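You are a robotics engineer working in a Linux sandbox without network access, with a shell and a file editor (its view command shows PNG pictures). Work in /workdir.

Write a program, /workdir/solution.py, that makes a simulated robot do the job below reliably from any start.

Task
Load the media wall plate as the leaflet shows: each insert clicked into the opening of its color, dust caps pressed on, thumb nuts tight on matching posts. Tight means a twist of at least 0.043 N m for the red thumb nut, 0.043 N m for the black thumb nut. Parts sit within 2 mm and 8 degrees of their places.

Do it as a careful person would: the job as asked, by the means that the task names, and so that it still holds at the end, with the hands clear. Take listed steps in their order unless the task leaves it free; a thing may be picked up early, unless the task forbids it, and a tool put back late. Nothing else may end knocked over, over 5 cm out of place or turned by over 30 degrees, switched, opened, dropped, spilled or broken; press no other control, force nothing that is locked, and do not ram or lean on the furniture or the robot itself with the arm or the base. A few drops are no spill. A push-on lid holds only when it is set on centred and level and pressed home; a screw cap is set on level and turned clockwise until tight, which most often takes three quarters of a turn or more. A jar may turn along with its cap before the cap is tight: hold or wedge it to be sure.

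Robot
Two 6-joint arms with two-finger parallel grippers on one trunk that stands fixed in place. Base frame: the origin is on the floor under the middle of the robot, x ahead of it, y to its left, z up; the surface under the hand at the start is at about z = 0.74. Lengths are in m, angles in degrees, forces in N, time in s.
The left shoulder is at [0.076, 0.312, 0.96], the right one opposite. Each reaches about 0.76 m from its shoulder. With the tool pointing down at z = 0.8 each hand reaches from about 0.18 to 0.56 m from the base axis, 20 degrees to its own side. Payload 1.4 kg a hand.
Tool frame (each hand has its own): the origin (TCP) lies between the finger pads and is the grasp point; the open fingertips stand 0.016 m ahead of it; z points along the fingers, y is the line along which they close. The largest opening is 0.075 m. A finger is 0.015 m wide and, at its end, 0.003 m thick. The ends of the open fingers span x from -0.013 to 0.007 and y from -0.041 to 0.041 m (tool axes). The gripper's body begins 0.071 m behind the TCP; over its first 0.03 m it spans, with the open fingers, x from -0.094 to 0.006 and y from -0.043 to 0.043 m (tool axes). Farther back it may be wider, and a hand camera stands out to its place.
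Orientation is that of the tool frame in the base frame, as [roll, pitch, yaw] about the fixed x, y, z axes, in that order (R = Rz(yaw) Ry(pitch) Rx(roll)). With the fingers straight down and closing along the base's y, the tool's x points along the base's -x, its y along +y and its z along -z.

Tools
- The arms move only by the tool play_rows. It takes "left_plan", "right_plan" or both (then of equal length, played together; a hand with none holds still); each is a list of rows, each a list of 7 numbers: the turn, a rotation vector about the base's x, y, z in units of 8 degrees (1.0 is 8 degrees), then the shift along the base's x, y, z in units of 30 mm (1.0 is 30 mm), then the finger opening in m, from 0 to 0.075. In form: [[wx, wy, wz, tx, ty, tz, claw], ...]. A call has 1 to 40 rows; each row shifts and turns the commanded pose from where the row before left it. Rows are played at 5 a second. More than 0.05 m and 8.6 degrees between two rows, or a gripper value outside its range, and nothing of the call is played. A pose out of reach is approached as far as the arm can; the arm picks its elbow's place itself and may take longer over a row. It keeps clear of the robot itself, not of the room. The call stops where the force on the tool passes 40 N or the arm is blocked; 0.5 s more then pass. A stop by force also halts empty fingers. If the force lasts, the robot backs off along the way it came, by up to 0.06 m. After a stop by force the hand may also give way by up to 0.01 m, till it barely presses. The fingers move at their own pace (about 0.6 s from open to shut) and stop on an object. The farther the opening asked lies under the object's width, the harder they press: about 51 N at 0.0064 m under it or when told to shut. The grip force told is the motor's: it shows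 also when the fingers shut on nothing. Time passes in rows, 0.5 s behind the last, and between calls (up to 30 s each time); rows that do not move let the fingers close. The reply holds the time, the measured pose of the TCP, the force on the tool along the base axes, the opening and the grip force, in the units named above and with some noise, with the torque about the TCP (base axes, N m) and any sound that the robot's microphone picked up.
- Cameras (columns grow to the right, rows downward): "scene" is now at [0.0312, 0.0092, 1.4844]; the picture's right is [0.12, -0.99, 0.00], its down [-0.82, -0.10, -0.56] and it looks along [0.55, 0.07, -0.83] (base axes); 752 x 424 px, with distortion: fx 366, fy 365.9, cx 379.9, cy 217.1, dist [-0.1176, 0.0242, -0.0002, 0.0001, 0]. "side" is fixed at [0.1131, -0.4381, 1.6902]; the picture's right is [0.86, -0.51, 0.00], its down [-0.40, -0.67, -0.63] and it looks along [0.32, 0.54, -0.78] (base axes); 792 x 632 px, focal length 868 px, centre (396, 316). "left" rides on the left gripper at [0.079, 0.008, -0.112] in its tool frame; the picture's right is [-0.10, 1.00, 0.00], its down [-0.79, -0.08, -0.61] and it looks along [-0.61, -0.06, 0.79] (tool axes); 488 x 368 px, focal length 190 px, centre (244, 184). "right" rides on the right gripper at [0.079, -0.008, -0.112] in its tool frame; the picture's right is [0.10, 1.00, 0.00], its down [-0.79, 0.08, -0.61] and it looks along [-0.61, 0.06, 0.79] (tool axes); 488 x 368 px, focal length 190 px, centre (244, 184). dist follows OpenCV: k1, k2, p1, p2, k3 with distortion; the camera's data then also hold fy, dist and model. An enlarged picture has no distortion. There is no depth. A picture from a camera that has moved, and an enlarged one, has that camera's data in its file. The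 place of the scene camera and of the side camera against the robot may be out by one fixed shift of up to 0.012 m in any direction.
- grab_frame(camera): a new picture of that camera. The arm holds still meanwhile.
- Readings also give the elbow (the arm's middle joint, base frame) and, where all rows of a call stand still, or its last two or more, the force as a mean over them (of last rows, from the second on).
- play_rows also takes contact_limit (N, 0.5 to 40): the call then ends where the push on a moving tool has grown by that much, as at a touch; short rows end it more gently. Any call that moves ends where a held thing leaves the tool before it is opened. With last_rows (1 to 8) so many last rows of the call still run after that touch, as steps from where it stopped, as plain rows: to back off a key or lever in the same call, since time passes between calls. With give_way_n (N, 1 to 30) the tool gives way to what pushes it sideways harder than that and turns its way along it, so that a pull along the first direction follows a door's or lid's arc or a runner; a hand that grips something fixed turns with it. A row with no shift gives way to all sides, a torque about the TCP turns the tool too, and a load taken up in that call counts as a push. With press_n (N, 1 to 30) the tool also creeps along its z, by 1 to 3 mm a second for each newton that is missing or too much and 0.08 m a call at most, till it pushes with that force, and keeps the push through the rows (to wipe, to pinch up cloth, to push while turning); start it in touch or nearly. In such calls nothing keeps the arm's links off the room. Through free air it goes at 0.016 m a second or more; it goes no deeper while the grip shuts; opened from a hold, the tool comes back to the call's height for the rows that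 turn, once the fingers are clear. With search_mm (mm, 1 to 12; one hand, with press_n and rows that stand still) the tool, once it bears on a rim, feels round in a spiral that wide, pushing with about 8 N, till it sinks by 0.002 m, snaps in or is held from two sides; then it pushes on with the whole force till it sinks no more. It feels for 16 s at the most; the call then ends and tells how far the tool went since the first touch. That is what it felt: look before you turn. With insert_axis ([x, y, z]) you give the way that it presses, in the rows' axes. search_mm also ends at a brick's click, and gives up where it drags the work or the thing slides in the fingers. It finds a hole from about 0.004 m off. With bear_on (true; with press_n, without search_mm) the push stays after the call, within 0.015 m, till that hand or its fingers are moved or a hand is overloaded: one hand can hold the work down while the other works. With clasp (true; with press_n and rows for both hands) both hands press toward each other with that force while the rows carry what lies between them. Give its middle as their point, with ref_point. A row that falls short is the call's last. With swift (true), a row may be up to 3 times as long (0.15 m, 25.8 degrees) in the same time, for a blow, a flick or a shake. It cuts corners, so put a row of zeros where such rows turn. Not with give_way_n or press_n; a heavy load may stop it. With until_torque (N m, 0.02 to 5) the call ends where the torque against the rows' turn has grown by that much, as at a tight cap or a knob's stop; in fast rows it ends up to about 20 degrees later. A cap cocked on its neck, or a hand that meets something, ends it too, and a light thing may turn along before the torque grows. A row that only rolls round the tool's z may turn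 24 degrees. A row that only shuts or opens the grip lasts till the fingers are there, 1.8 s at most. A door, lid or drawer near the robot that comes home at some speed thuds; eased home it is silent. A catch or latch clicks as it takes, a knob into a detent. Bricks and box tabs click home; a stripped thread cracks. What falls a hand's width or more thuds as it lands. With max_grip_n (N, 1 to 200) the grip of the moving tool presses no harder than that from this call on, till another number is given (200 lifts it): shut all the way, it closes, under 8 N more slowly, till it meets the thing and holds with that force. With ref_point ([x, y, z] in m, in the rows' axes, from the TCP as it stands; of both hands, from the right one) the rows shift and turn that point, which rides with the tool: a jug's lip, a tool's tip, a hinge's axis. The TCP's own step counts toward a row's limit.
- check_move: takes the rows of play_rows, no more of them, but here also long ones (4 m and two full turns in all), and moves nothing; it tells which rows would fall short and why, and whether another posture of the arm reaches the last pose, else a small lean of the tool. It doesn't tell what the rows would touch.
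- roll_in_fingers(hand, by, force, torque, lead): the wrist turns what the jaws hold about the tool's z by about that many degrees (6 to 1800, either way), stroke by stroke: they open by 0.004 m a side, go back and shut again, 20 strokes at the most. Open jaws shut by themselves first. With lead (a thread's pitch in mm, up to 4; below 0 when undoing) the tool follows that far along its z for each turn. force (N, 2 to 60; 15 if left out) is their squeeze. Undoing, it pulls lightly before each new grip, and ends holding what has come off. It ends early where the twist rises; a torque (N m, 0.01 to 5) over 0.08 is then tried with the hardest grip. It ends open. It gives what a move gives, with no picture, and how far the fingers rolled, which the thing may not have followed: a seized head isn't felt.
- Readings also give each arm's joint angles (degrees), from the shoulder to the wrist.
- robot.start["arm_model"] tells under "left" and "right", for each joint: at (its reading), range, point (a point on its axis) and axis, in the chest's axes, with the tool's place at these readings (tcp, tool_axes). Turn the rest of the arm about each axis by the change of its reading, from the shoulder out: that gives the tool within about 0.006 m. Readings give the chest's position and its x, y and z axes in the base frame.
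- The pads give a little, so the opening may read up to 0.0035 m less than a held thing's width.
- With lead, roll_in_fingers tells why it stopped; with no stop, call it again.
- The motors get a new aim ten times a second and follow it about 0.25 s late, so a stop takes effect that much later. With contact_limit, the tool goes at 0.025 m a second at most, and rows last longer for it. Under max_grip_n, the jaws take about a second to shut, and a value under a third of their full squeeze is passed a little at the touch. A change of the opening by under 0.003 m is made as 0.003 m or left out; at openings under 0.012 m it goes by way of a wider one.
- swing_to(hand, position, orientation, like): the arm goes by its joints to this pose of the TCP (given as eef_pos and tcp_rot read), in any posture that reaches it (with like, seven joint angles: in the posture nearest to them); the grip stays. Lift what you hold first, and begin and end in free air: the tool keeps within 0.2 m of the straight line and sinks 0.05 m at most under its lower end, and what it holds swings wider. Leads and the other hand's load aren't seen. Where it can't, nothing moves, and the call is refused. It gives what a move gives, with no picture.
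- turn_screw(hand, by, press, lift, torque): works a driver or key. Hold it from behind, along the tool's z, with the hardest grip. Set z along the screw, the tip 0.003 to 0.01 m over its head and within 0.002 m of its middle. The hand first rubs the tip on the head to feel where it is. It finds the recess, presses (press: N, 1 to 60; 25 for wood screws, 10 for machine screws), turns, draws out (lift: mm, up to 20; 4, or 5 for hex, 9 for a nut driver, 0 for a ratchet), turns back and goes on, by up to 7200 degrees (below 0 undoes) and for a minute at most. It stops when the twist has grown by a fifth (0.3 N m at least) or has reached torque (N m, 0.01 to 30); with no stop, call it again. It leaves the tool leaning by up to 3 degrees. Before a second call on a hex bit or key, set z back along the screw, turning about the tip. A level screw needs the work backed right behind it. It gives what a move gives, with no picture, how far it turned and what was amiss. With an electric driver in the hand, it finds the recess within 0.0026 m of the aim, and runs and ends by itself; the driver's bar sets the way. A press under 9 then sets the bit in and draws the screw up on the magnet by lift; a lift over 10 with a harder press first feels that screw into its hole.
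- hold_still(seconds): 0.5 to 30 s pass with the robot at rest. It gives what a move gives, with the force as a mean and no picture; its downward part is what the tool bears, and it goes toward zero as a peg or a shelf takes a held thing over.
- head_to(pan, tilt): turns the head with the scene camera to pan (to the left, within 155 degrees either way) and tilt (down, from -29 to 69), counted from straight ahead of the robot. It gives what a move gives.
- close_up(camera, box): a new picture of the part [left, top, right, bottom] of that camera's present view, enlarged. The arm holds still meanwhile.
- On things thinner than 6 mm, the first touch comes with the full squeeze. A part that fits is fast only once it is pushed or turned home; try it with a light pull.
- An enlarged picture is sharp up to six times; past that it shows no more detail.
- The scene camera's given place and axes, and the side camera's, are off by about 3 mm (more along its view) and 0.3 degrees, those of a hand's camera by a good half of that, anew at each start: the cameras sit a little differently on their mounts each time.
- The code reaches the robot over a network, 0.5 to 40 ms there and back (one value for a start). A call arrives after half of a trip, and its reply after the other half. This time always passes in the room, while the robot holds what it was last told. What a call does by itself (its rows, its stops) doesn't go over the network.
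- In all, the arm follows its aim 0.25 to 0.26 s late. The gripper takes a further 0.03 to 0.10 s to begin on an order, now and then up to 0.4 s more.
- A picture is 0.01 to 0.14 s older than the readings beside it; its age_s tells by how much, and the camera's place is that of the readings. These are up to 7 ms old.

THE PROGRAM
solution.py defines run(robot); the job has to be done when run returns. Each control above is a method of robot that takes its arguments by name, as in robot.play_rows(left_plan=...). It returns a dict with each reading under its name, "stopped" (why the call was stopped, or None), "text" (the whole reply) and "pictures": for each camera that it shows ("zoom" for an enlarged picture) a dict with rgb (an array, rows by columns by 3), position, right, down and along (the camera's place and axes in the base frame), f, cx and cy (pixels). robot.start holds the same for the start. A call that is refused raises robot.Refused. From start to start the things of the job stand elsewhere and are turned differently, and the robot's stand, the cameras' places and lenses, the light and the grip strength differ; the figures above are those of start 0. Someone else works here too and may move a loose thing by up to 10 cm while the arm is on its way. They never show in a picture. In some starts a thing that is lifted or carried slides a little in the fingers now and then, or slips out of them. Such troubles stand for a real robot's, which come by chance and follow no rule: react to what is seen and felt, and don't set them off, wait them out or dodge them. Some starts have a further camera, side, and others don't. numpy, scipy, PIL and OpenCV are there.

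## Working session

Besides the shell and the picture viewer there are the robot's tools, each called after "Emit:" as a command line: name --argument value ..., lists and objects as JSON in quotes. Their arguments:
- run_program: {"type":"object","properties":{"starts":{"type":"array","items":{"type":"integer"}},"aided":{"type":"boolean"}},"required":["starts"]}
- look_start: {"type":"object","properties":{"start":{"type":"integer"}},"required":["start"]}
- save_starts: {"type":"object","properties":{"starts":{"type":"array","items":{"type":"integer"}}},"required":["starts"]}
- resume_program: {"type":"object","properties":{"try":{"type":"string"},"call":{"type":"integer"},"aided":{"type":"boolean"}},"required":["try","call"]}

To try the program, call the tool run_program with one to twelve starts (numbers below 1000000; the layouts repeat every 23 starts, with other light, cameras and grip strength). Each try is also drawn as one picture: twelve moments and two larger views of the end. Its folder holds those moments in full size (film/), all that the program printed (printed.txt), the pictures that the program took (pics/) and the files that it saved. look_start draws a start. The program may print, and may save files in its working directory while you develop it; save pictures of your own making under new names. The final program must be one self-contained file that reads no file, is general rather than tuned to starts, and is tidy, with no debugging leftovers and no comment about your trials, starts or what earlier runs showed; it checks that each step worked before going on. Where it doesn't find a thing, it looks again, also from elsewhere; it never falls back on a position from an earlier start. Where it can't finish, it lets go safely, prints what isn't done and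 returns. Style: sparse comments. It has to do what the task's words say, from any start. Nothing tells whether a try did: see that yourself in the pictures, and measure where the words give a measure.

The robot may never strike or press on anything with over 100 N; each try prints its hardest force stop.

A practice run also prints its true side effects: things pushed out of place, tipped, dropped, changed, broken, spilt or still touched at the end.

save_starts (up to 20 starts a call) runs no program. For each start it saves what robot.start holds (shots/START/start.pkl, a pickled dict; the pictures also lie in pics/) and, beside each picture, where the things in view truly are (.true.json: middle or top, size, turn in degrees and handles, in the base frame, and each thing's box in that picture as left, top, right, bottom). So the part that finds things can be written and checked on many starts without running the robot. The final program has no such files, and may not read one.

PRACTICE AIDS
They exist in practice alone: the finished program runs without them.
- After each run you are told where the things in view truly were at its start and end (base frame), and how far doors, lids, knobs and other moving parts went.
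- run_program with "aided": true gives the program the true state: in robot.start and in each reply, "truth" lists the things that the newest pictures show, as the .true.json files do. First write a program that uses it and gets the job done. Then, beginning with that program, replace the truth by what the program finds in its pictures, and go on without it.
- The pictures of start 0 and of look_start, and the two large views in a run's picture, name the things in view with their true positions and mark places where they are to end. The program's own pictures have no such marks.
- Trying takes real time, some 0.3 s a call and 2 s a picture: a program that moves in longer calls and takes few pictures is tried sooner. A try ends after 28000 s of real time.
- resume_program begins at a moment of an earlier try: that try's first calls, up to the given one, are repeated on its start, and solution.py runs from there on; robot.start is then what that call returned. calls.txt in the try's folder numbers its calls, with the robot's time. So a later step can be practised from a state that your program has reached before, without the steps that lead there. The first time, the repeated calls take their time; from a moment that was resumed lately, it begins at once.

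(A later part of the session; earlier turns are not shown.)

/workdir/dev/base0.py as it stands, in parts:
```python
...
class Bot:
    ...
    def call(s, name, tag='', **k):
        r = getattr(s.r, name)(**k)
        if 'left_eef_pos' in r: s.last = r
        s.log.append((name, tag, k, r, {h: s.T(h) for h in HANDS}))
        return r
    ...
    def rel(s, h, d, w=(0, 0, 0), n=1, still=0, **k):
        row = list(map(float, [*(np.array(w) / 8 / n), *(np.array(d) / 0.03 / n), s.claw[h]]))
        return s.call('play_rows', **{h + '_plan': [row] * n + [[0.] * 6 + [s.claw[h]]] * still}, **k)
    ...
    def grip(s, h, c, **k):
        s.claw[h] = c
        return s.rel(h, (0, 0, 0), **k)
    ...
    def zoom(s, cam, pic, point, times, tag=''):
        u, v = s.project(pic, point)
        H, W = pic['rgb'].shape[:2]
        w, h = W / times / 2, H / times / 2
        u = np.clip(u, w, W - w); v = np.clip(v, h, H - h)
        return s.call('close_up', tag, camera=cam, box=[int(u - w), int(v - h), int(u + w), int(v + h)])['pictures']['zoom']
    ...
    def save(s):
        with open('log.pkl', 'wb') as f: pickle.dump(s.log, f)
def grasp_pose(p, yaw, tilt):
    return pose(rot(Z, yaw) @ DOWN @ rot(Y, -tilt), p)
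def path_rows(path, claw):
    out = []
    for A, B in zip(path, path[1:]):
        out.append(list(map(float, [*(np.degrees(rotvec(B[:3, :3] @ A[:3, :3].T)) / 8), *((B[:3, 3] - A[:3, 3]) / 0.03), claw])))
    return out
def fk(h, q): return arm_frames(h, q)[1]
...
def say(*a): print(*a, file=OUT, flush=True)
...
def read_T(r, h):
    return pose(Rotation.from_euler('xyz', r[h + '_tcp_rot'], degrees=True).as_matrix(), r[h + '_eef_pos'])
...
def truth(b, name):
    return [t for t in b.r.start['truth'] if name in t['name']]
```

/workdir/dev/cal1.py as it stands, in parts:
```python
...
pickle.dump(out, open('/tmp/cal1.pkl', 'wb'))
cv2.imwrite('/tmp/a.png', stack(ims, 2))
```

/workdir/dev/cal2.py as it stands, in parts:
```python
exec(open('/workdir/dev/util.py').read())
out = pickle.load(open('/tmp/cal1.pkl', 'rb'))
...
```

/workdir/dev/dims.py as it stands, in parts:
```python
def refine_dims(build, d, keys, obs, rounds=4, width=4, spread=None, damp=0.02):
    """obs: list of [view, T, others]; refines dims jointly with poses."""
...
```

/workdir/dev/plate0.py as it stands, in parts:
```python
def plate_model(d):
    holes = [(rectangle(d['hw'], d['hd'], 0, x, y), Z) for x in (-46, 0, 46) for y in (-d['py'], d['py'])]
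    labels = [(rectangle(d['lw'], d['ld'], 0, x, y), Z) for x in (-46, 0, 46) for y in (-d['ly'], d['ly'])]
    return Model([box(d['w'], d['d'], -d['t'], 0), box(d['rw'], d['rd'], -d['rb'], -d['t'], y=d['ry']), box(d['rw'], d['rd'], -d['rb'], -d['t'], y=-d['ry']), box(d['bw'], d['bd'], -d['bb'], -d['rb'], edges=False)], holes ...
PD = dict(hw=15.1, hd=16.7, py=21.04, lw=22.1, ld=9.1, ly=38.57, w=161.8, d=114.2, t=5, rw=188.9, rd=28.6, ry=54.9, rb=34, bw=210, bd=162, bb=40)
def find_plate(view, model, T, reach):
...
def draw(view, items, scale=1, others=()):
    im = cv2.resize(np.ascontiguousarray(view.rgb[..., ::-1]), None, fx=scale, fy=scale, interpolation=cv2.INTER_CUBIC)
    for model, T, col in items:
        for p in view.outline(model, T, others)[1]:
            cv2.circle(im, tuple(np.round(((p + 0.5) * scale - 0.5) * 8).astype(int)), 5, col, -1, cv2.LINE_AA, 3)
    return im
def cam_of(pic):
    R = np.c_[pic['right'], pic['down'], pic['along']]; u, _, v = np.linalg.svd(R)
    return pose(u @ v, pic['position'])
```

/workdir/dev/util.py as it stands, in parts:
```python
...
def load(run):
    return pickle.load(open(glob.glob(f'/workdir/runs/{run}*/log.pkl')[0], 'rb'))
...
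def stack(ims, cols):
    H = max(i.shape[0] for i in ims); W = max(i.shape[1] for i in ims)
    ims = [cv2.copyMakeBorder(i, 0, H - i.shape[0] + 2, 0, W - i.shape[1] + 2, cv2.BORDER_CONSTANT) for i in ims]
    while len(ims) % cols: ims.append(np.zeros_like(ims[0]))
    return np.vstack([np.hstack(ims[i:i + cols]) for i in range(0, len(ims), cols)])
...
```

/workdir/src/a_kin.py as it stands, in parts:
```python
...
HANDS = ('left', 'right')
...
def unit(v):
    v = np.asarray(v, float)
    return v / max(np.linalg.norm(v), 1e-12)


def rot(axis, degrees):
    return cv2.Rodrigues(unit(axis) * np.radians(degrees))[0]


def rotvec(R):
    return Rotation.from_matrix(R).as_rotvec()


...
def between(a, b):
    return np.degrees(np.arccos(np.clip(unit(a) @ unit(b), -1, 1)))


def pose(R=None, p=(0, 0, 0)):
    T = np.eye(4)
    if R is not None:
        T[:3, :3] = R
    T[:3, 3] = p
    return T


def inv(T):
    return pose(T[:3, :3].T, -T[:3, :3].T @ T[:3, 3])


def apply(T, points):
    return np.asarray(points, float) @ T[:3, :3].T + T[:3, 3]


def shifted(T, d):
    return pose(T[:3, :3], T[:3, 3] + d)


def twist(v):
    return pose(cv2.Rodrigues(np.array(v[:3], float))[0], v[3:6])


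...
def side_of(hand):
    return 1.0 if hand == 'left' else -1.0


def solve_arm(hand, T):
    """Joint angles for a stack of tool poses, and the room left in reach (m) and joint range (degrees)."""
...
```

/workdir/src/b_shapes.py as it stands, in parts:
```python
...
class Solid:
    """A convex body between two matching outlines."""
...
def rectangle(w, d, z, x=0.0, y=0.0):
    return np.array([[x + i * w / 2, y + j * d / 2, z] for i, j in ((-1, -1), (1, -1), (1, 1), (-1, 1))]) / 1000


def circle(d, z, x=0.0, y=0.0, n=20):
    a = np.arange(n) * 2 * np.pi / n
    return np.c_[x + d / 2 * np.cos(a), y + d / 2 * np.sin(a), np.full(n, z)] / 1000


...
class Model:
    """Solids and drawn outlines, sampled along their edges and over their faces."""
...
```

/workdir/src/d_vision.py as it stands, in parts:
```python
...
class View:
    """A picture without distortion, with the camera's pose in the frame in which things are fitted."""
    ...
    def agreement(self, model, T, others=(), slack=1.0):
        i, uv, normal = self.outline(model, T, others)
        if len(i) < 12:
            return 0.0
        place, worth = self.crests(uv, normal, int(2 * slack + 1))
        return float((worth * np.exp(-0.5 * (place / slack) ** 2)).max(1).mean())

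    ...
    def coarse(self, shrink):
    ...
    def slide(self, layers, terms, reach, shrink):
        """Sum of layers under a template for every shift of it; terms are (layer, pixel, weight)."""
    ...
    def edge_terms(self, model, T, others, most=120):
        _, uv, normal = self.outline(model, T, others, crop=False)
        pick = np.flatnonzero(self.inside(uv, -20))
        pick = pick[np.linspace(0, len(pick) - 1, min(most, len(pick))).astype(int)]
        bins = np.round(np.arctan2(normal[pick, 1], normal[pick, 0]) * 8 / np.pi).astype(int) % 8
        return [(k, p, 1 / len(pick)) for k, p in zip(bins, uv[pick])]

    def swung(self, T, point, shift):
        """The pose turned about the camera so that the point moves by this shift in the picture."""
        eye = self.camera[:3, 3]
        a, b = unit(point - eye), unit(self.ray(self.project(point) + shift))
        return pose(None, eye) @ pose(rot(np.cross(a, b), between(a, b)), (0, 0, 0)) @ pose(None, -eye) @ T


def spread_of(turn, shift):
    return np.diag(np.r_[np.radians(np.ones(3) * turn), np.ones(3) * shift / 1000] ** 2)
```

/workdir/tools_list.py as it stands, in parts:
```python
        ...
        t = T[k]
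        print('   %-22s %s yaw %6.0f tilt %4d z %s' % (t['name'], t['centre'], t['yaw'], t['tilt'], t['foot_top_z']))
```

```bash
cd /workdir
cat >> dev/base0.py <<'EOF'
class Cal:
    def __init__(s, b, h, T0):
        s.b, s.h, s.T0, s.obs, s.x = b, h, T0, [], np.zeros(12)
        s.mount0 = inv(read_T(b.r.start, h)) @ cam_of(b.r.start['pictures'][h]); s.M = plate_model(PD)
    def mount(s, x=None):
        x = s.x if x is None else x
        return s.mount0 @ twist(np.r_[np.radians(x[6:9]), x[9:12] / 1000])
    def true(s, T): return fk(s.h, solve_arm(s.h, T)[0] + s.x[:6])
    def read(s, T): return fk(s.h, solve_arm(s.h, T)[0] - s.x[:6])
    def tool(s): return s.true(s.b.T(s.h))
    def look(s, point, times, tag=''):
        C = s.tool() @ s.mount(); p = s.b.r.start['pictures'][s.h]
        pic = dict(rgb=p['rgb'], position=C[:3, 3], right=C[:3, 0], down=C[:3, 1], along=C[:3, 2], f=p['f'], cx=p['cx'], cy=p['cy'])
        z = s.b.zoom(s.h, pic, point, times, tag); s.b.log[-1][4]['cam'] = C; s.b.log[-1][4]['tool'] = s.tool()
        return View(z, C)
    def plate(s):
        v = s.look(s.T0[:3, 3], np.linalg.norm(s.T0[:3, 3] - (s.tool() @ s.mount())[:3, 3]) / 0.115, 'cal')
        sc, T, I = find_plate(v, s.M, s.T0, 100)
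        if sc > 0.4: s.obs.append((solve_arm(s.h, s.b.T(s.h))[0], s.T0 @ inv(T) @ v.camera))
        def f(x):
            e = [inv(fk(s.h, q + x[:6]) @ s.mount(x)) @ C for q, C in s.obs]
            return np.r_[np.ravel([np.r_[np.degrees(rotvec(E[:3, :3])) * 4, E[:3, 3] * 1000] for E in e]), x[:6] / 2, x[6:9] / 0.2, x[9:] / 2]
        s.x = least_squares(f, s.x).x
    def swing(s, T):
        s.b.swing(s.h, s.read(T)); s.b.call('hold_still', seconds=0.7)
    def calibrate(s):
        P = s.T0[:3, 3]; sd = side_of(s.h)
        for d, yaw, tilt in (((-0.08, 0.1, 0.16), -70, 10), ((-0.04, 0.05, 0.12), -20, 25), ((-0.08, 0.0, 0.13), 15, 20)):
            s.swing(grasp_pose(P + np.array(d) * [1, sd, 1], yaw * sd, tilt)); s.plate()
        say('cal', s.h, np.round(s.x, 1))
EOF
sed -i '/^def cam_of(pic):$/,+1d' dev/base0.py
cat > dev/e4.py <<'EOF'
def run(robot):
    b = Bot(robot); rng = np.random.default_rng(2)
    try:
        t = truth(b, 'holder')[0]; T0 = pose(rot(Z, t['yaw']), (*t['centre'][:2], 0.78))
        for h in HANDS:
            home = b.T(h); c = Cal(b, h, T0); c.calibrate()
            for t in robot.start['truth']:
                n = t['name']
                if 'holder' in n or 'leaflet' in n or (t['centre'][1] > T0[1, 3]) != (h == 'left') or n.startswith('orange'): continue
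                P = np.array(t['centre']); cands = []
                for _ in range(30000):
                    p = P + rng.uniform([-0.15, -0.15, 0.0], [0.06, 0.15, 0.12]); p[2] = max(p[2], 0.835)
                    T = grasp_pose(p, rng.uniform(-150, 150), rng.uniform(-35, 40))
                    C = T @ c.mount0; d = apply(inv(C), P); dist = np.linalg.norm(d)
                    lo, hi = (0.2, 0.3) if 'board' in n else (0.1, 0.19)
                    if not lo < dist < hi or d[2] < 0 or abs(d[0] / d[2]) > 0.5 or not -0.65 < d[1] / d[2] < -0.25: continue
                    q, a, m = solve_arm(h, T)
                    if a < 0.01 or m < 8: continue
                    pts = apply(T, [[-0.095, 0.05, -0.05], [-0.095, -0.05, -0.05], [0.1, 0, -0.12]])
                    if pts[:, 2].min() < 0.83 or pts[:, 0].max() > 0.68: continue
                    cands.append((T, unit(C[:3, 3] - P)))
                    if len(cands) > 60: break
                chosen = []
                for k in range(min(len(cands), 2 if 'board' in n else 3)):
                    chosen.append(max(cands, key=lambda e: min([between(e[1], o[1]) for o in chosen]) if chosen else e[1][2]))
                for T, _ in chosen:
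                    try: c.swing(T)
                    except robot.Refused as e: say(e); continue
                    dist = np.linalg.norm((c.tool() @ c.mount())[:3, 3] - P)
                    c.look(P, min(6, dist / (0.11 if 'board' in n else 0.032)), n); b.log[-1][4]['thing'] = t
            b.swing(h, home)
    finally:
        b.save()
EOF
cat src/a_kin.py src/b_shapes.py src/d_vision.py dev/plate0.py dev/base0.py dev/e4.py > solution.py
```

```text
(no output)
```

Emit:
run_program --starts '[3,16,13]' --aided true

```text
start 3: the program ran to its end; ended at 100 s after 107 calls; force stops 0; side effects: none; picture: runs/008_start3/film.png
truly, at the start (base frame, m): wall plate holder middle [0.552, 0.008, 0.76], turned -90.0 degrees; grey video coupler middle [0.572, 0.324, 0.783], turned -83.0 degrees; orange data jack middle [0.578, 0.274, 0.782], turned -83.0 degrees; blue data jack middle [0.585, 0.224, 0.782], turned -83.0 degrees; black speaker post middle [0.541, -0.171, 0.76], turned -73.0 degrees; white coax coupler middle [0.499, -0.111, 0.75], turned 90.0 degrees; red speaker post middle [0.636, -0.143, 0.75], turned 10.0 degrees; dust cap middle [0.469, 0.349, 0.749], turned 75.0 degrees; dust cap middle [0.509, 0.166, 0.749], turned 6.0 degrees; red thumb nut middle [0.523, -0.217, 0.76], turned -134.0 degrees; black thumb nut middle [0.442, -0.214, 0.748], turned 95.0 degrees; jack parts board middle [0.546, 0.27, 0.758], turned -83.0 degrees; post parts board middle [0.54, -0.21, 0.758], turned -90.0 degrees
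truly, at the end (base frame, m): wall plate holder middle [0.552, 0.008, 0.76], turned -90.0 degrees; grey video coupler middle [0.551, 0.366, 0.783], turned -79.0 degrees; orange data jack middle [0.559, 0.317, 0.782], turned -79.0 degrees; blue data jack middle [0.57, 0.267, 0.782], turned -79.0 degrees; black speaker post middle [0.541, -0.171, 0.76], turned -73.0 degrees; white coax coupler middle [0.499, -0.111, 0.75], turned 90.0 degrees; red speaker post middle [0.636, -0.143, 0.75], turned 10.0 degrees; dust cap middle [0.444, 0.375, 0.749], turned 174.0 degrees; dust cap middle [0.509, 0.166, 0.749], turned 6.0 degrees; red thumb nut middle [0.523, -0.217, 0.76], turned -134.0 degrees; black thumb nut middle [0.442, -0.214, 0.748], turned 95.0 degrees; jack parts board middle [0.529, 0.311, 0.758], turned -79.0 degrees; post parts board middle [0.54, -0.21, 0.758], turned -90.0 degrees

start 16: the program ran to its end; ended at 102 s after 107 calls; force stops 0; side effects: none; picture: runs/008_start16/film.png
truly, at the start (base frame, m): wall plate holder middle [0.591, -0.002, 0.76], turned -87.0 degrees; grey video coupler middle [0.569, 0.307, 0.783], turned -88.0 degrees; orange data jack middle [0.571, 0.257, 0.782], turned -88.0 degrees; blue data jack middle [0.573, 0.207, 0.782], turned -88.0 degrees; black speaker post middle [0.513, -0.141, 0.76], turned 154.0 degrees; white coax coupler middle [0.572, -0.21, 0.779], turned -90.0 degrees; red speaker post middle [0.532, -0.219, 0.76], turned 71.0 degrees; dust cap middle [0.483, 0.364, 0.746], turned 88.0 degrees; dust cap middle [0.641, 0.285, 0.746], turned -110.0 degrees; red thumb nut middle [0.611, -0.16, 0.747], turned 44.0 degrees; black thumb nut middle [0.487, -0.217,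 0.76], turned -109.0 degrees; jack parts board middle [0.539, 0.256, 0.758], turned -88.0 degrees; post parts board middle [0.54, -0.21, 0.758], turned -90.0 degrees
truly, at the end (base frame, m): wall plate holder middle [0.591, -0.002, 0.76], turned -87.0 degrees; grey video coupler middle [0.464, 0.297, 0.768], turned -116.0 degrees; orange data jack middle [0.329, 0.139, 0.748], turned -130.0 degrees; blue data jack middle [0.515, 0.198, 0.782], turned -83.0 degrees; black speaker post middle [0.513, -0.141, 0.76], turned 154.0 degrees; white coax coupler middle [0.572, -0.21, 0.779], turned -90.0 degrees; red speaker post middle [0.532, -0.219, 0.76], turned 71.0 degrees; dust cap middle [0.483, 0.364, 0.746], turned 88.0 degrees; dust cap middle [0.641, 0.285, 0.746], turned -110.0 degrees; red thumb nut middle [0.611, -0.16, 0.747], turned 44.0 degrees; black thumb nut middle [0.487, -0.217, 0.76], turned -109.0 degrees; jack parts board middle [0.477, 0.244, 0.758], turned -83.0 degrees; post parts board middle [0.54, -0.21, 0.758], turned -90.0 degrees

start 13: the program ran to its end; ended at 107 s after 113 calls; force stops 0; side effects: none; picture: runs/008_start13/film.png
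truly, at the start (base frame, m): wall plate holder middle [0.552, 0.033, 0.76], turned -100.0 degrees; grey video coupler middle [0.568, 0.344, 0.783], turned -73.0 degrees; orange data jack middle [0.583, 0.296, 0.782], turned -73.0 degrees; blue data jack middle [0.598, 0.248, 0.782], turned -73.0 degrees; black speaker post middle [0.532, -0.184, 0.76], turned 54.0 degrees; white coax coupler middle [0.572, -0.21, 0.779], turned -90.0 degrees; red speaker post middle [0.572, -0.26, 0.778], turned -90.0 degrees; dust cap middle [0.467, 0.261, 0.746], turned -56.0 degrees; dust cap middle [0.522, 0.311, 0.758], turned 8.0 degrees; red thumb nut middle [0.537, -0.141, 0.76], turned 6.0 degrees; black thumb nut middle [0.502, -0.099, 0.748], turned -106.0 degrees; post parts board middle [0.54, -0.21, 0.758], turned -90.0 degrees; jack parts board middle [0.553, 0.287, 0.758], turned -73.0 degrees
truly, at the end (base frame, m): wall plate holder middle [0.552, 0.033, 0.76], turned -100.0 degrees; grey video coupler middle [0.567, 0.341, 0.783], turned -74.0 degrees; orange data jack middle [0.581, 0.293, 0.782], turned -74.0 degrees; blue data jack middle [0.594, 0.244, 0.782], turned -74.0 degrees; black speaker post middle [0.532, -0.184, 0.76], turned 54.0 degrees; white coax coupler middle [0.572, -0.21, 0.779], turned -90.0 degrees; red speaker post middle [0.572, -0.26, 0.778], turned -90.0 degrees; dust cap middle [0.467, 0.261, 0.746], turned -56.0 degrees; dust cap middle [0.52, 0.31, 0.758], turned 6.0 degrees; red thumb nut middle [0.537, -0.141, 0.76], turned 6.0 degrees; black thumb nut middle [0.502, -0.099, 0.748], turned -106.0 degrees; post parts board middle [0.54, -0.21, 0.758], turned -90.0 degrees; jack parts board middle [0.55, 0.284, 0.758],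 turned -74.0 degrees
```

```bash
cd /workdir; cat runs/008*/out.txt; cat > /tmp/v.py <<'EOF'
exec(open('/workdir/dev/util.py').read())
import sys
ims=[]
for s in (3,16,13):
    L = pickle.load(open(f'/workdir/runs/008_start{s}/log.pkl', 'rb'))
    for j,e in enumerate(L):
        if 'thing' in e[4] and any(w in e[1] for w in sys.argv[1].split(',')):
            im=np.ascontiguousarray(e[3]['pictures']['zoom']['rgb'][::-1,::-1,::-1])
            c=int(sys.argv[3]); im=im[184-c:184+c,244-c:244+c].copy() if c else im
            im=cv2.resize(im,None,fx=float(sys.argv[4]),fy=float(sys.argv[4]),interpolation=cv2.INTER_CUBIC)
            cv2.putText(im,f'{s}:{j}',(2,12),0,0.4,(0,255,255)); ims.append(im)
cv2.imwrite('/tmp/a.png', stack(ims, int(sys.argv[2])))
EOF
python3 /tmp/v.py post\ ,speaker,coax 7 140 0.8
```

```text
cal left [-0.  -0.3  0.8 -0.6 -1.  -4.1  0.   0.   0.1 -0.5 -0.6 -0.7]
cal right [-0.2  0.8 -0.8  1.8  0.3 -0.2  0.2 -0.1 -0.1 -0.1 -0.1  2.6]
cal left [ 0.3  0.6 -0.7  1.1  1.3  0.2  0.2  0.2  0.1  0.3  0.3  1.1]
cal right [-0.5  0.7 -0.2  0.6 -0.9  1.   0.1 -0.   0.  -0.7  1.8  2.6]
cal left [ 0.3  1.6 -1.5  1.7  2.2  0.7  0.   0.1  0.  -0.2  2.5  1.8]
cal right [ 0.9 -2.8  4.2 -3.4  0.9  2.9 -0.2 -0.2  0.  -3.  -4.6  0.8]
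```

View /tmp/a.png

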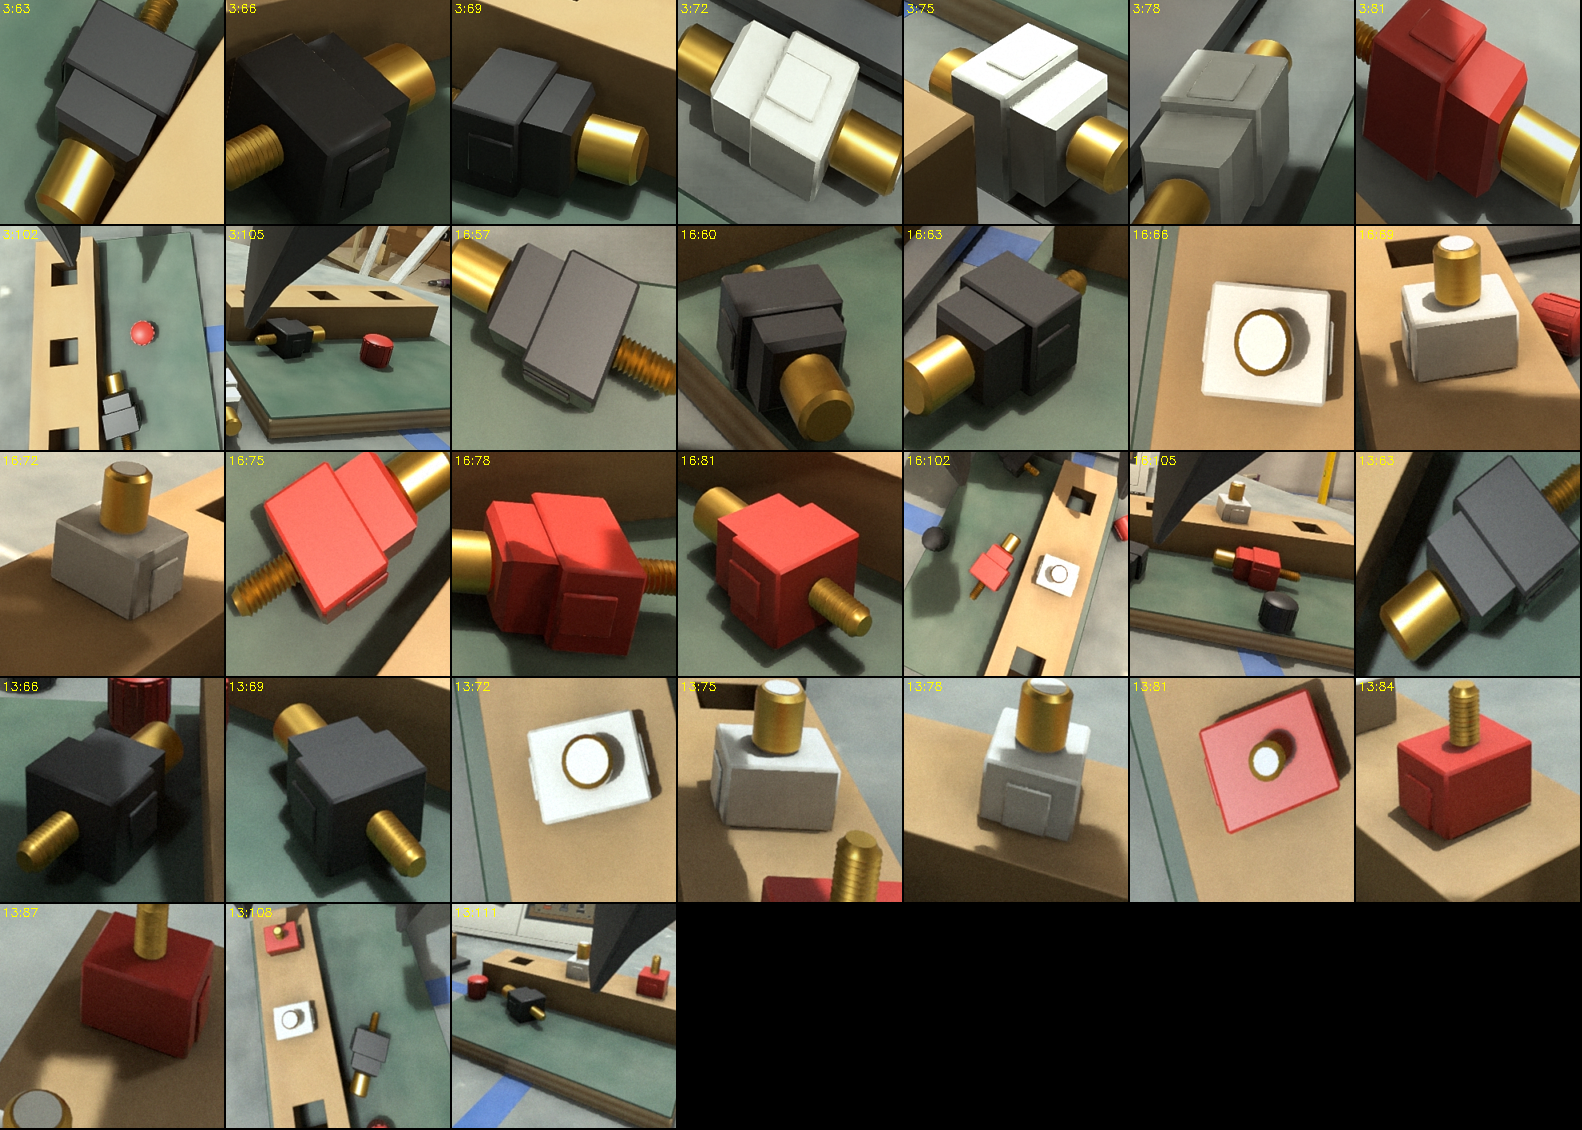

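```bash
cd /workdir; python3 /tmp/v.py cap,nut 9 105 0.83; cp /tmp/a.png /tmp/b.png; python3 /tmp/v.py blue,grey 8 120 0.8
```

```text
(no output)
```

View /tmp/b.png

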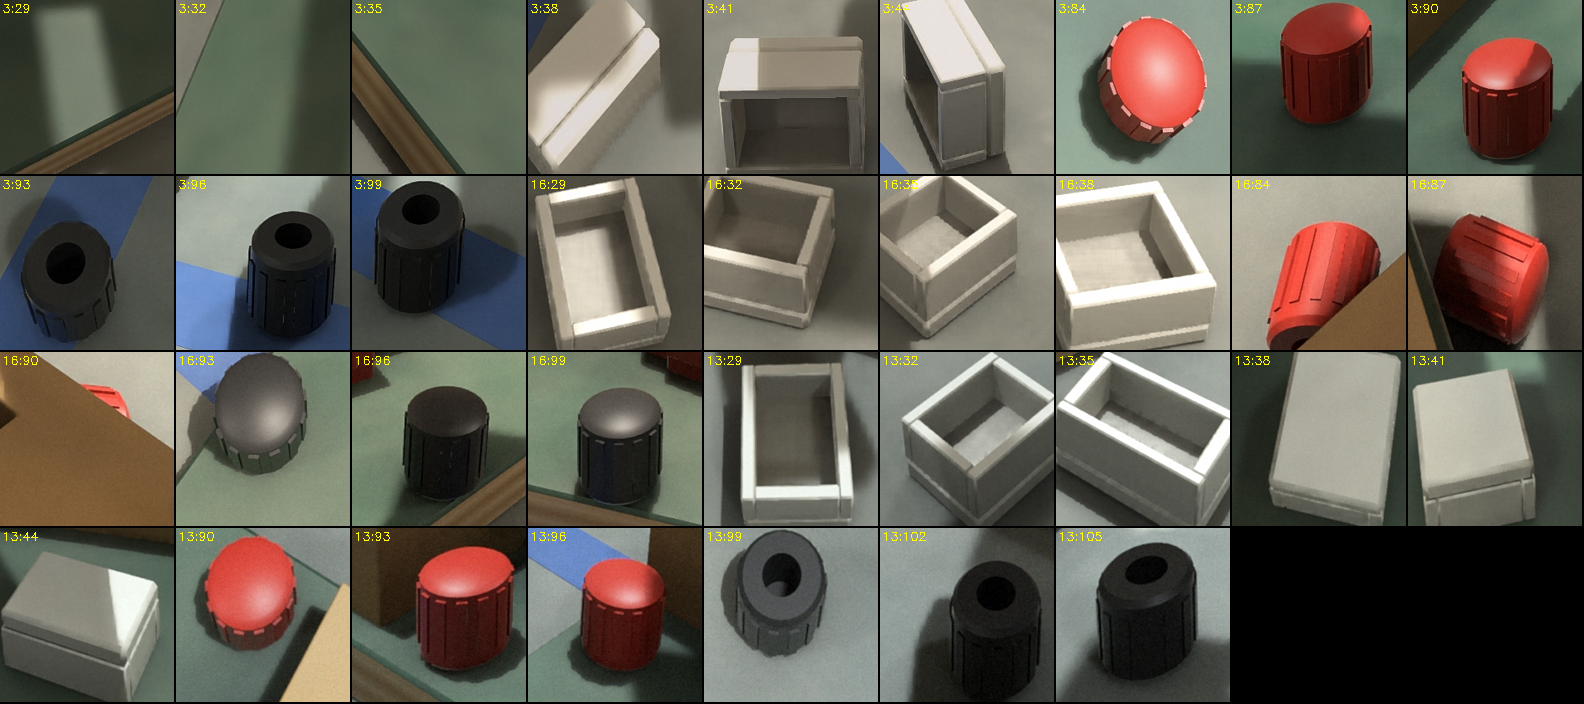

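View /tmp/a.png

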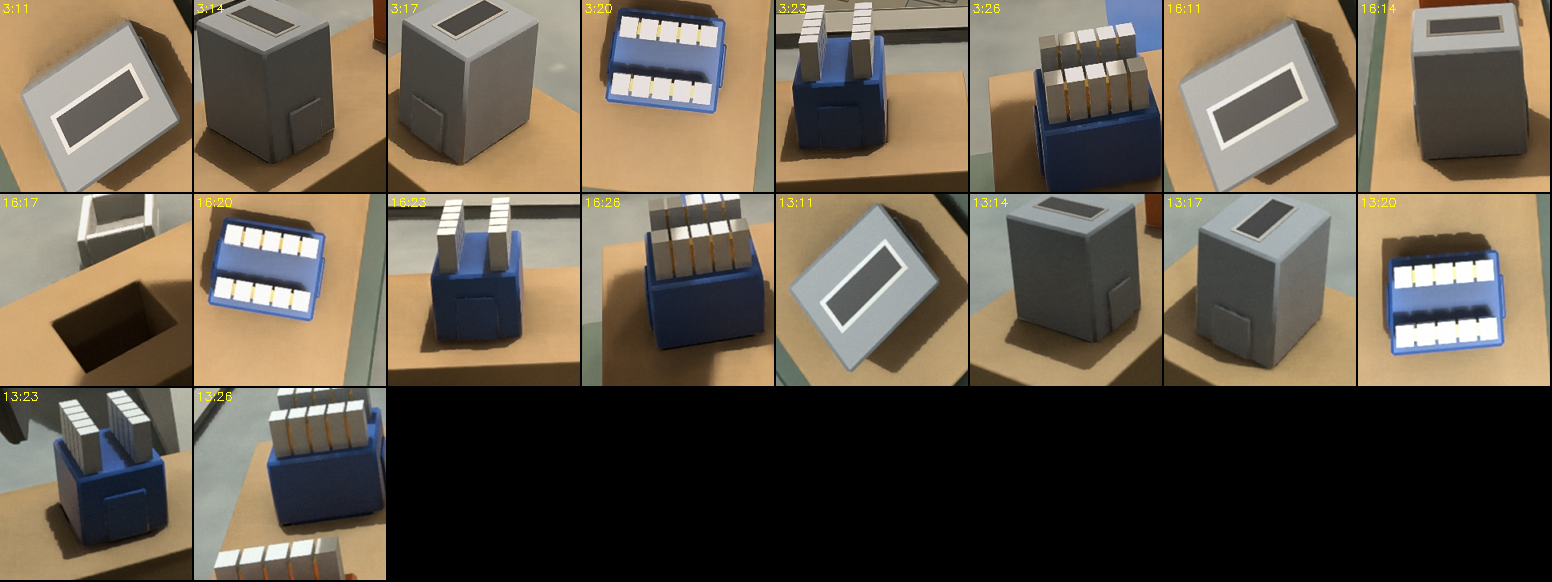

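```bash
cd /workdir; cat > dev/parts0.py <<'EOF'
def keystone(d, paint, h):
    return [box(d['w'], d['d'], 0, h, paint), box(d['nw'], d['nd'], -d['n1'], 0, paint),
            Solid(rectangle(d['cw'], d['cd'], -d['n2']), rectangle(d['nw'], d['nd'], -d['n1']), paint),
            box(d['tw'], d['td'], d['t0'], d['t1'], paint)]
K = dict(w=17, d=20, nw=14.5, nd=16.1, n1=7, n2=9, cw=12, cd=13.6, tw=8, td=21, t0=1, t1=8)
def post_model(d): return Model(keystone(d, 'red', d['h']) + [rod(d['fd'], -d['f1'], -d['n2'], 'brass'), rod(d['fc'], -d['f2'], -d['f1'], 'brass', d['fd']), rod(d['sd'], d['h'], d['s1'], 'brass'), rod(d['sd'], d['s1'], d['s2'], 'brass', d['sc'])])
POST = dict(K, h=14, fd=11, f1=20, f2=21, fc=9, sd=6, s1=25, s2=26, sc=4)
COAX = dict(K, h=13, fd=9.5, f1=18, f2=19, fc=7.5, sd=9.5, s1=24, s2=25, sc=7.5)
def grey_model(d): return Model(keystone(d, 'grey', d['h']), [(rectangle(d['a'], d['b'], d['h']), Z), (rectangle(d['a2'], d['b2'], d['h']), Z)])
GREY = dict(K, h=24, a=6, b=15, a2=4.5, b2=13.5)
def jack_model(d): return Model(keystone(d, 'blue', d['h']) + [box(d['a'], d['b'], d['h'], d['top'], 'white', x=s * d['x']) for s in (-1, 1)])
JACK = dict(K, h=14, a=3.4, b=17.5, x=5, top=22)
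def cap_model(d):
    return Model([box(d['w'], d['d'], d['h0'], d['h'], 'white')] + [box((d['w'] - d['iw']) / 2, d['d'], 0, d['h0'], 'white', x=s * (d['w'] + d['iw']) / 4) for s in (-1, 1)] + [box(d['iw'], (d['d'] - d['id']) / 2, 0, d['h0'], 'white', y=s * (d['d'] + d['id']) / 4) for s in (-1, 1)])
CAP = dict(w=18, d=23, iw=14, id=19, h0=8.5, h=12)
def nut_model(d): return Model([rod(d['c'], 0, d['z0'], 'red', d['d']), rod(d['d'], d['z0'], d['z1'], 'red'), rod(d['d'], d['z1'], d['z2'], 'red', d['d2'], edges='outline'), rod(d['d2'], d['z2'], d['z3'], 'red', d['d3'], edges='outline')], [(circle(d['hole'], 0), -Z)])
NUT = dict(c=13, d=15.5, z0=1, z1=14, z2=15.3, d2=11, z3=16, d3=4, hole=6.4)
BUILD = dict(post=(post_model, POST), coax=(post_model, COAX), grey=(grey_model, GREY), jack=(jack_model, JACK), cap=(cap_model, CAP), nut=(nut_model, NUT))
def board_model(d):
    return Model([box(d['w'], d['d'], -d['t'], 0), box(d['rw'], d['rd'], 0, d['rh'], y=d['ry'])], [(rectangle(d['hw'], d['hd'], d['rh'], x, d['hy']), Z) for x in (-50, 0, 50)], step=0.003, spots=0.05)
BOARD = dict(w=160, d=120, t=12, rw=150, rd=36, rh=24, ry=32, hw=16.5, hd=18, hy=32)
EOF
cat > dev/dims_parts.py <<'EOF'
exec(open('/workdir/dev/util.py').read()); exec(open('/workdir/dev/dims.py').read()); exec(open('/workdir/dev/parts0.py').read())
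import io, contextlib
BUILD['board'] = (board_model, BOARD)
obs = {k: [] for k in BUILD}
for s in (3, 16, 13):
    L = pickle.load(open(f'/workdir/runs/008_start{s}/log.pkl', 'rb'))
    for j, e in enumerate(L):
        if 'thing' not in e[4]: continue
        t = e[4]['thing']; n = t['name']
        kind = 'board' if 'board' in n else 'jack' if 'jack' in n else [k for k in BUILD if k in n][0]
        if n == 'jack parts board' and s != 13: continue
        M = BUILD[kind][0](BUILD[kind][1]); v = View(e[3]['pictures']['zoom'], e[4]['cam'])
        base = [np.eye(3)] if t['tilt'] == 0 else [rot(X, 180)] if t['tilt'] == 180 else [rot(X, 90), rot(Y, 90)]
        found = []
        for B in base:
            hgt = np.ptp((M.points @ B.T)[:, 2])
            if kind != 'nut' and abs(hgt - np.ptp(t['foot_top_z'])) > 0.002: continue
            for a in ((0,) if t['tilt'] == 0 else range(0, 360, 90)):
                R = rot(Z, t['yaw'] + a) @ B; H = pose(R, t['centre'] - R @ M.middle)
                total, r = v.slide(v.coarse(3), v.edge_terms(M, H, ()), 50, 3)
                y, x = np.unravel_index(total.argmax(), total.shape)
                H = v.swung(H, apply(H, M.middle), (np.array([x, y]) - r) * 3)
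                H, _ = v.fit(M, H, spread_of(2, 4), reach=10)
                found.append((v.agreement(M, H, slack=2), H))
        sc, H = max(found, key=lambda f: f[0])
        if sc > 0.35: obs[kind].append([v, H, ()])
ims = []
for kind, (build, d) in BUILD.items():
    with contextlib.redirect_stdout(io.StringIO()) as f: d = refine_dims(build, d, list(d), obs[kind], 7, 8, spread_of(1, 0.7), damp=3)
    print(kind, len(obs[kind]), f.getvalue().split('\n')[-2])
    M = build(d)
    for v, T, _ in obs[kind][1::max(1, len(obs[kind]) // 3)][:3]:
        im = draw(v, [(M, T, (0, 255, 0))]); ims.append(im[44:324, 104:384] if kind != 'board' else cv2.resize(im[:, 60:428], (280, 280)))
cv2.imwrite('/tmp/a.png', stack(ims, 6))
EOF
python3 dev/dims_parts.py
```

```text
post 13 6 0.544 {'w': 16.43, 'd': 20.62, 'nw': 14.79, 'nd': 16.06, 'n1': 7.63, 'n2': 9.04, 'cw': 11.79, 'cd': 13.22, 'tw': 8.62, 'td': 21.53, 't0': -0.28, 't1': 8.92, 'h': 13.87, 'fd': 10.57, 'f1': 20.04, 'f2': 21.1, 'fc': 8.48, 'sd': 5.88, 's1': 24.76, 's2': 26.07, 'sc': 4.21}
coax 9 6 0.537 {'w': 16.75, 'd': 20.58, 'nw': 14.66, 'nd': 16.26, 'n1': 7.61, 'n2': 8.99, 'cw': 11.83, 'cd': 13.44, 'tw': 8.05, 'td': 22.31, 't0': 0.59, 't1': 9.42, 'h': 12.75, 'fd': 9.44, 'f1': 17.95, 'f2': 18.92, 'fc': 7.62, 'sd': 9.2, 's1': 24.12, 's2': 25.09, 'sc': 7.58}
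grey 8 6 0.627 {'w': 16.33, 'd': 20.56, 'nw': 14.68, 'nd': 16.6, 'n1': 6.5, 'n2': 8.29, 'cw': 11.03, 'cd': 12.82, 'tw': 8.62, 'td': 21.58, 't0': 0.14, 't1': 9.14, 'h': 23.85, 'a': 5.43, 'b': 14.82, 'a2': 5.43, 'b2': 14.71}
jack 9 6 0.634 {'w': 16.49, 'd': 20.6, 'nw': 14.87, 'nd': 15.6, 'n1': 7.52, 'n2': 8.24, 'cw': 12.98, 'cd': 13.36, 'tw': 8.07, 'td': 21.49, 't0': 0.2, 't1': 9.49, 'h': 14.18, 'a': 3.52, 'b': 17.97, 'x': 4.96, 'top': 22.03}
cap 10 6 0.675 {'w': 18.5, 'd': 23.22, 'iw': 14.23, 'id': 19.2, 'h0': 8.04, 'h': 11.49}
nut 17 6 0.579 {'c': 13.43, 'd': 15.13, 'z0': 1.03, 'z1': 14.63, 'z2': 15.61, 'd2': 12.72, 'z3': 16.0, 'd3': 4.0, 'hole': 6.71}
board 8 6 0.618 {'w': 160.89, 'd': 119.66, 't': 10.99, 'rw': 149.68, 'rd': 39.9, 'rh': 24.04, 'ry': 33.66, 'hw': 15.98, 'hd': 17.57, 'hy': 33.48}
```

View /tmp/a.png

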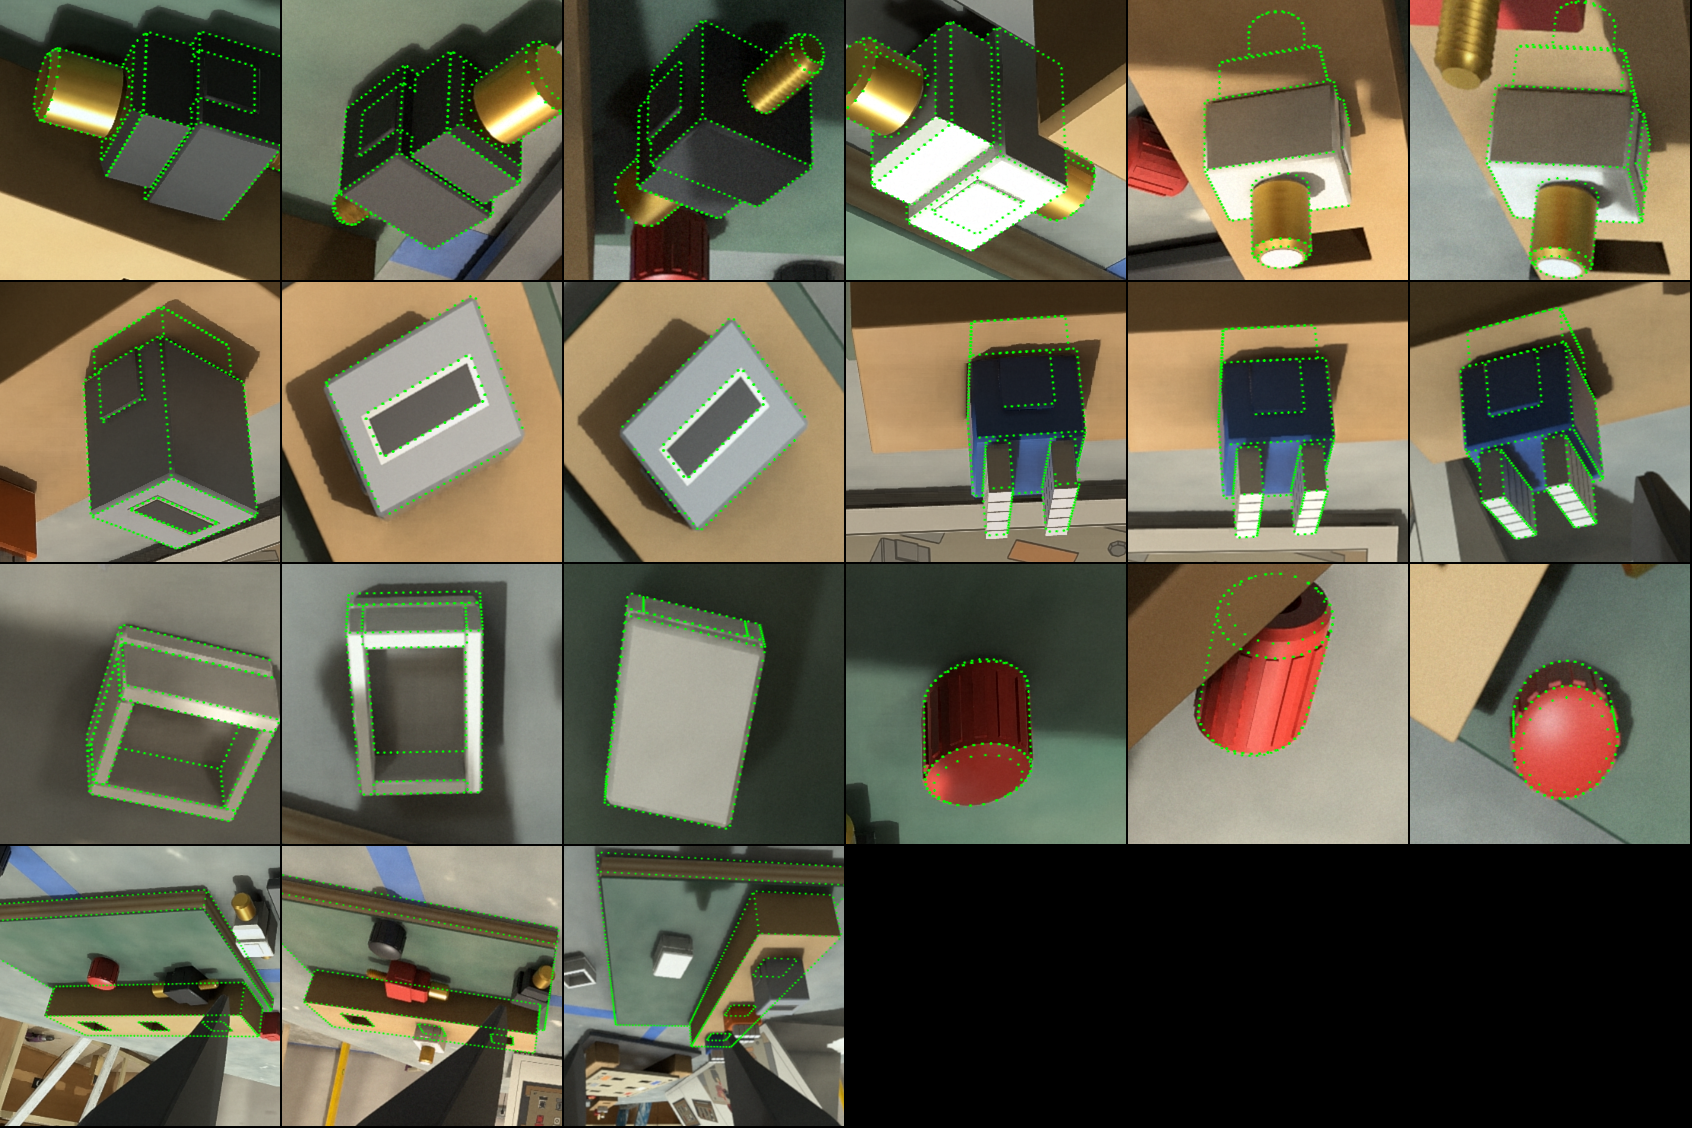

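```bash
cd /workdir
cat > dev/e5.py <<'EOF'
def run(robot):
    b = Bot(robot); h = 'right'; rng = np.random.default_rng(3); data = []
    def Q(): return np.array(b.last[h + '_joint angles'])[[0, 1, 3, 4, 5, 6]]
    def play(qs, **k):
        r = b.call('play_rows', **{h + '_plan': path_rows([fk(h, q) for q in qs], b.claw[h])}, **k); return r
    try:
        band = np.array([0.4, 1.8, 1.1, 1.1, 1.1, 0.7])
        for pi, T in enumerate([grasp_pose((0.55, -0.02, 0.89), 5, 40), grasp_pose((0.38, -0.2, 0.87), -70, -25)]):
            q0 = solve_arm(h, T)[0]; b.swing(h, T); b.call('hold_still', seconds=1); cmd = q0
            for k in range(60):
                q = Q(); mode = k % 3
                s = np.where(rng.random(6) < 0.5 + 0.25 * np.clip(q0 - q, -1.5, 1.5), 1, -1)
                A = s * band * rng.uniform(0.7, (2.6, 2.0, 1.6)[mode], 6)
                play([cmd, q] + [[q + A], [q + A] * 2, [q + 0.6 * A] + [q + A] * 4][mode] + [q], swift=True)
                data.append(('pulse', pi, mode, q, A, b.log[-2][3], b.last)); cmd = q
        b.grip(h, 0.0)
        T = grasp_pose((0.42, -0.05, 0.80), 20, 35); b.swing(h, T); b.call('hold_still', seconds=1); cmd = T
        for k in range(16):
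            d = [0, 0, -0.02] if k < 2 else [0, 0, -0.008] if k < 10 else [0.01, -0.01, 0] if k < 12 else [-0.01, 0.01, 0.01]
            r = b.rel(h, d, n=2, still=4); cmd = shifted(cmd, d)
            data.append(('press', solve_arm(h, cmd)[0], Q(), r)); say(b.T(h)[:3, 3], cmd[:3, 3], r[h + '_ft_force'], r.get(h + '_mean force'), r[h + '_torque'], r['stopped'])
        b.rel(h, [0, 0, 0.1], n=4)
    finally:
        pickle.dump(data, open('data.pkl', 'wb'))
EOF
cat src/a_kin.py src/b_shapes.py src/d_vision.py dev/plate0.py dev/base0.py dev/e5.py > solution.py
```

```text
(no output)
```

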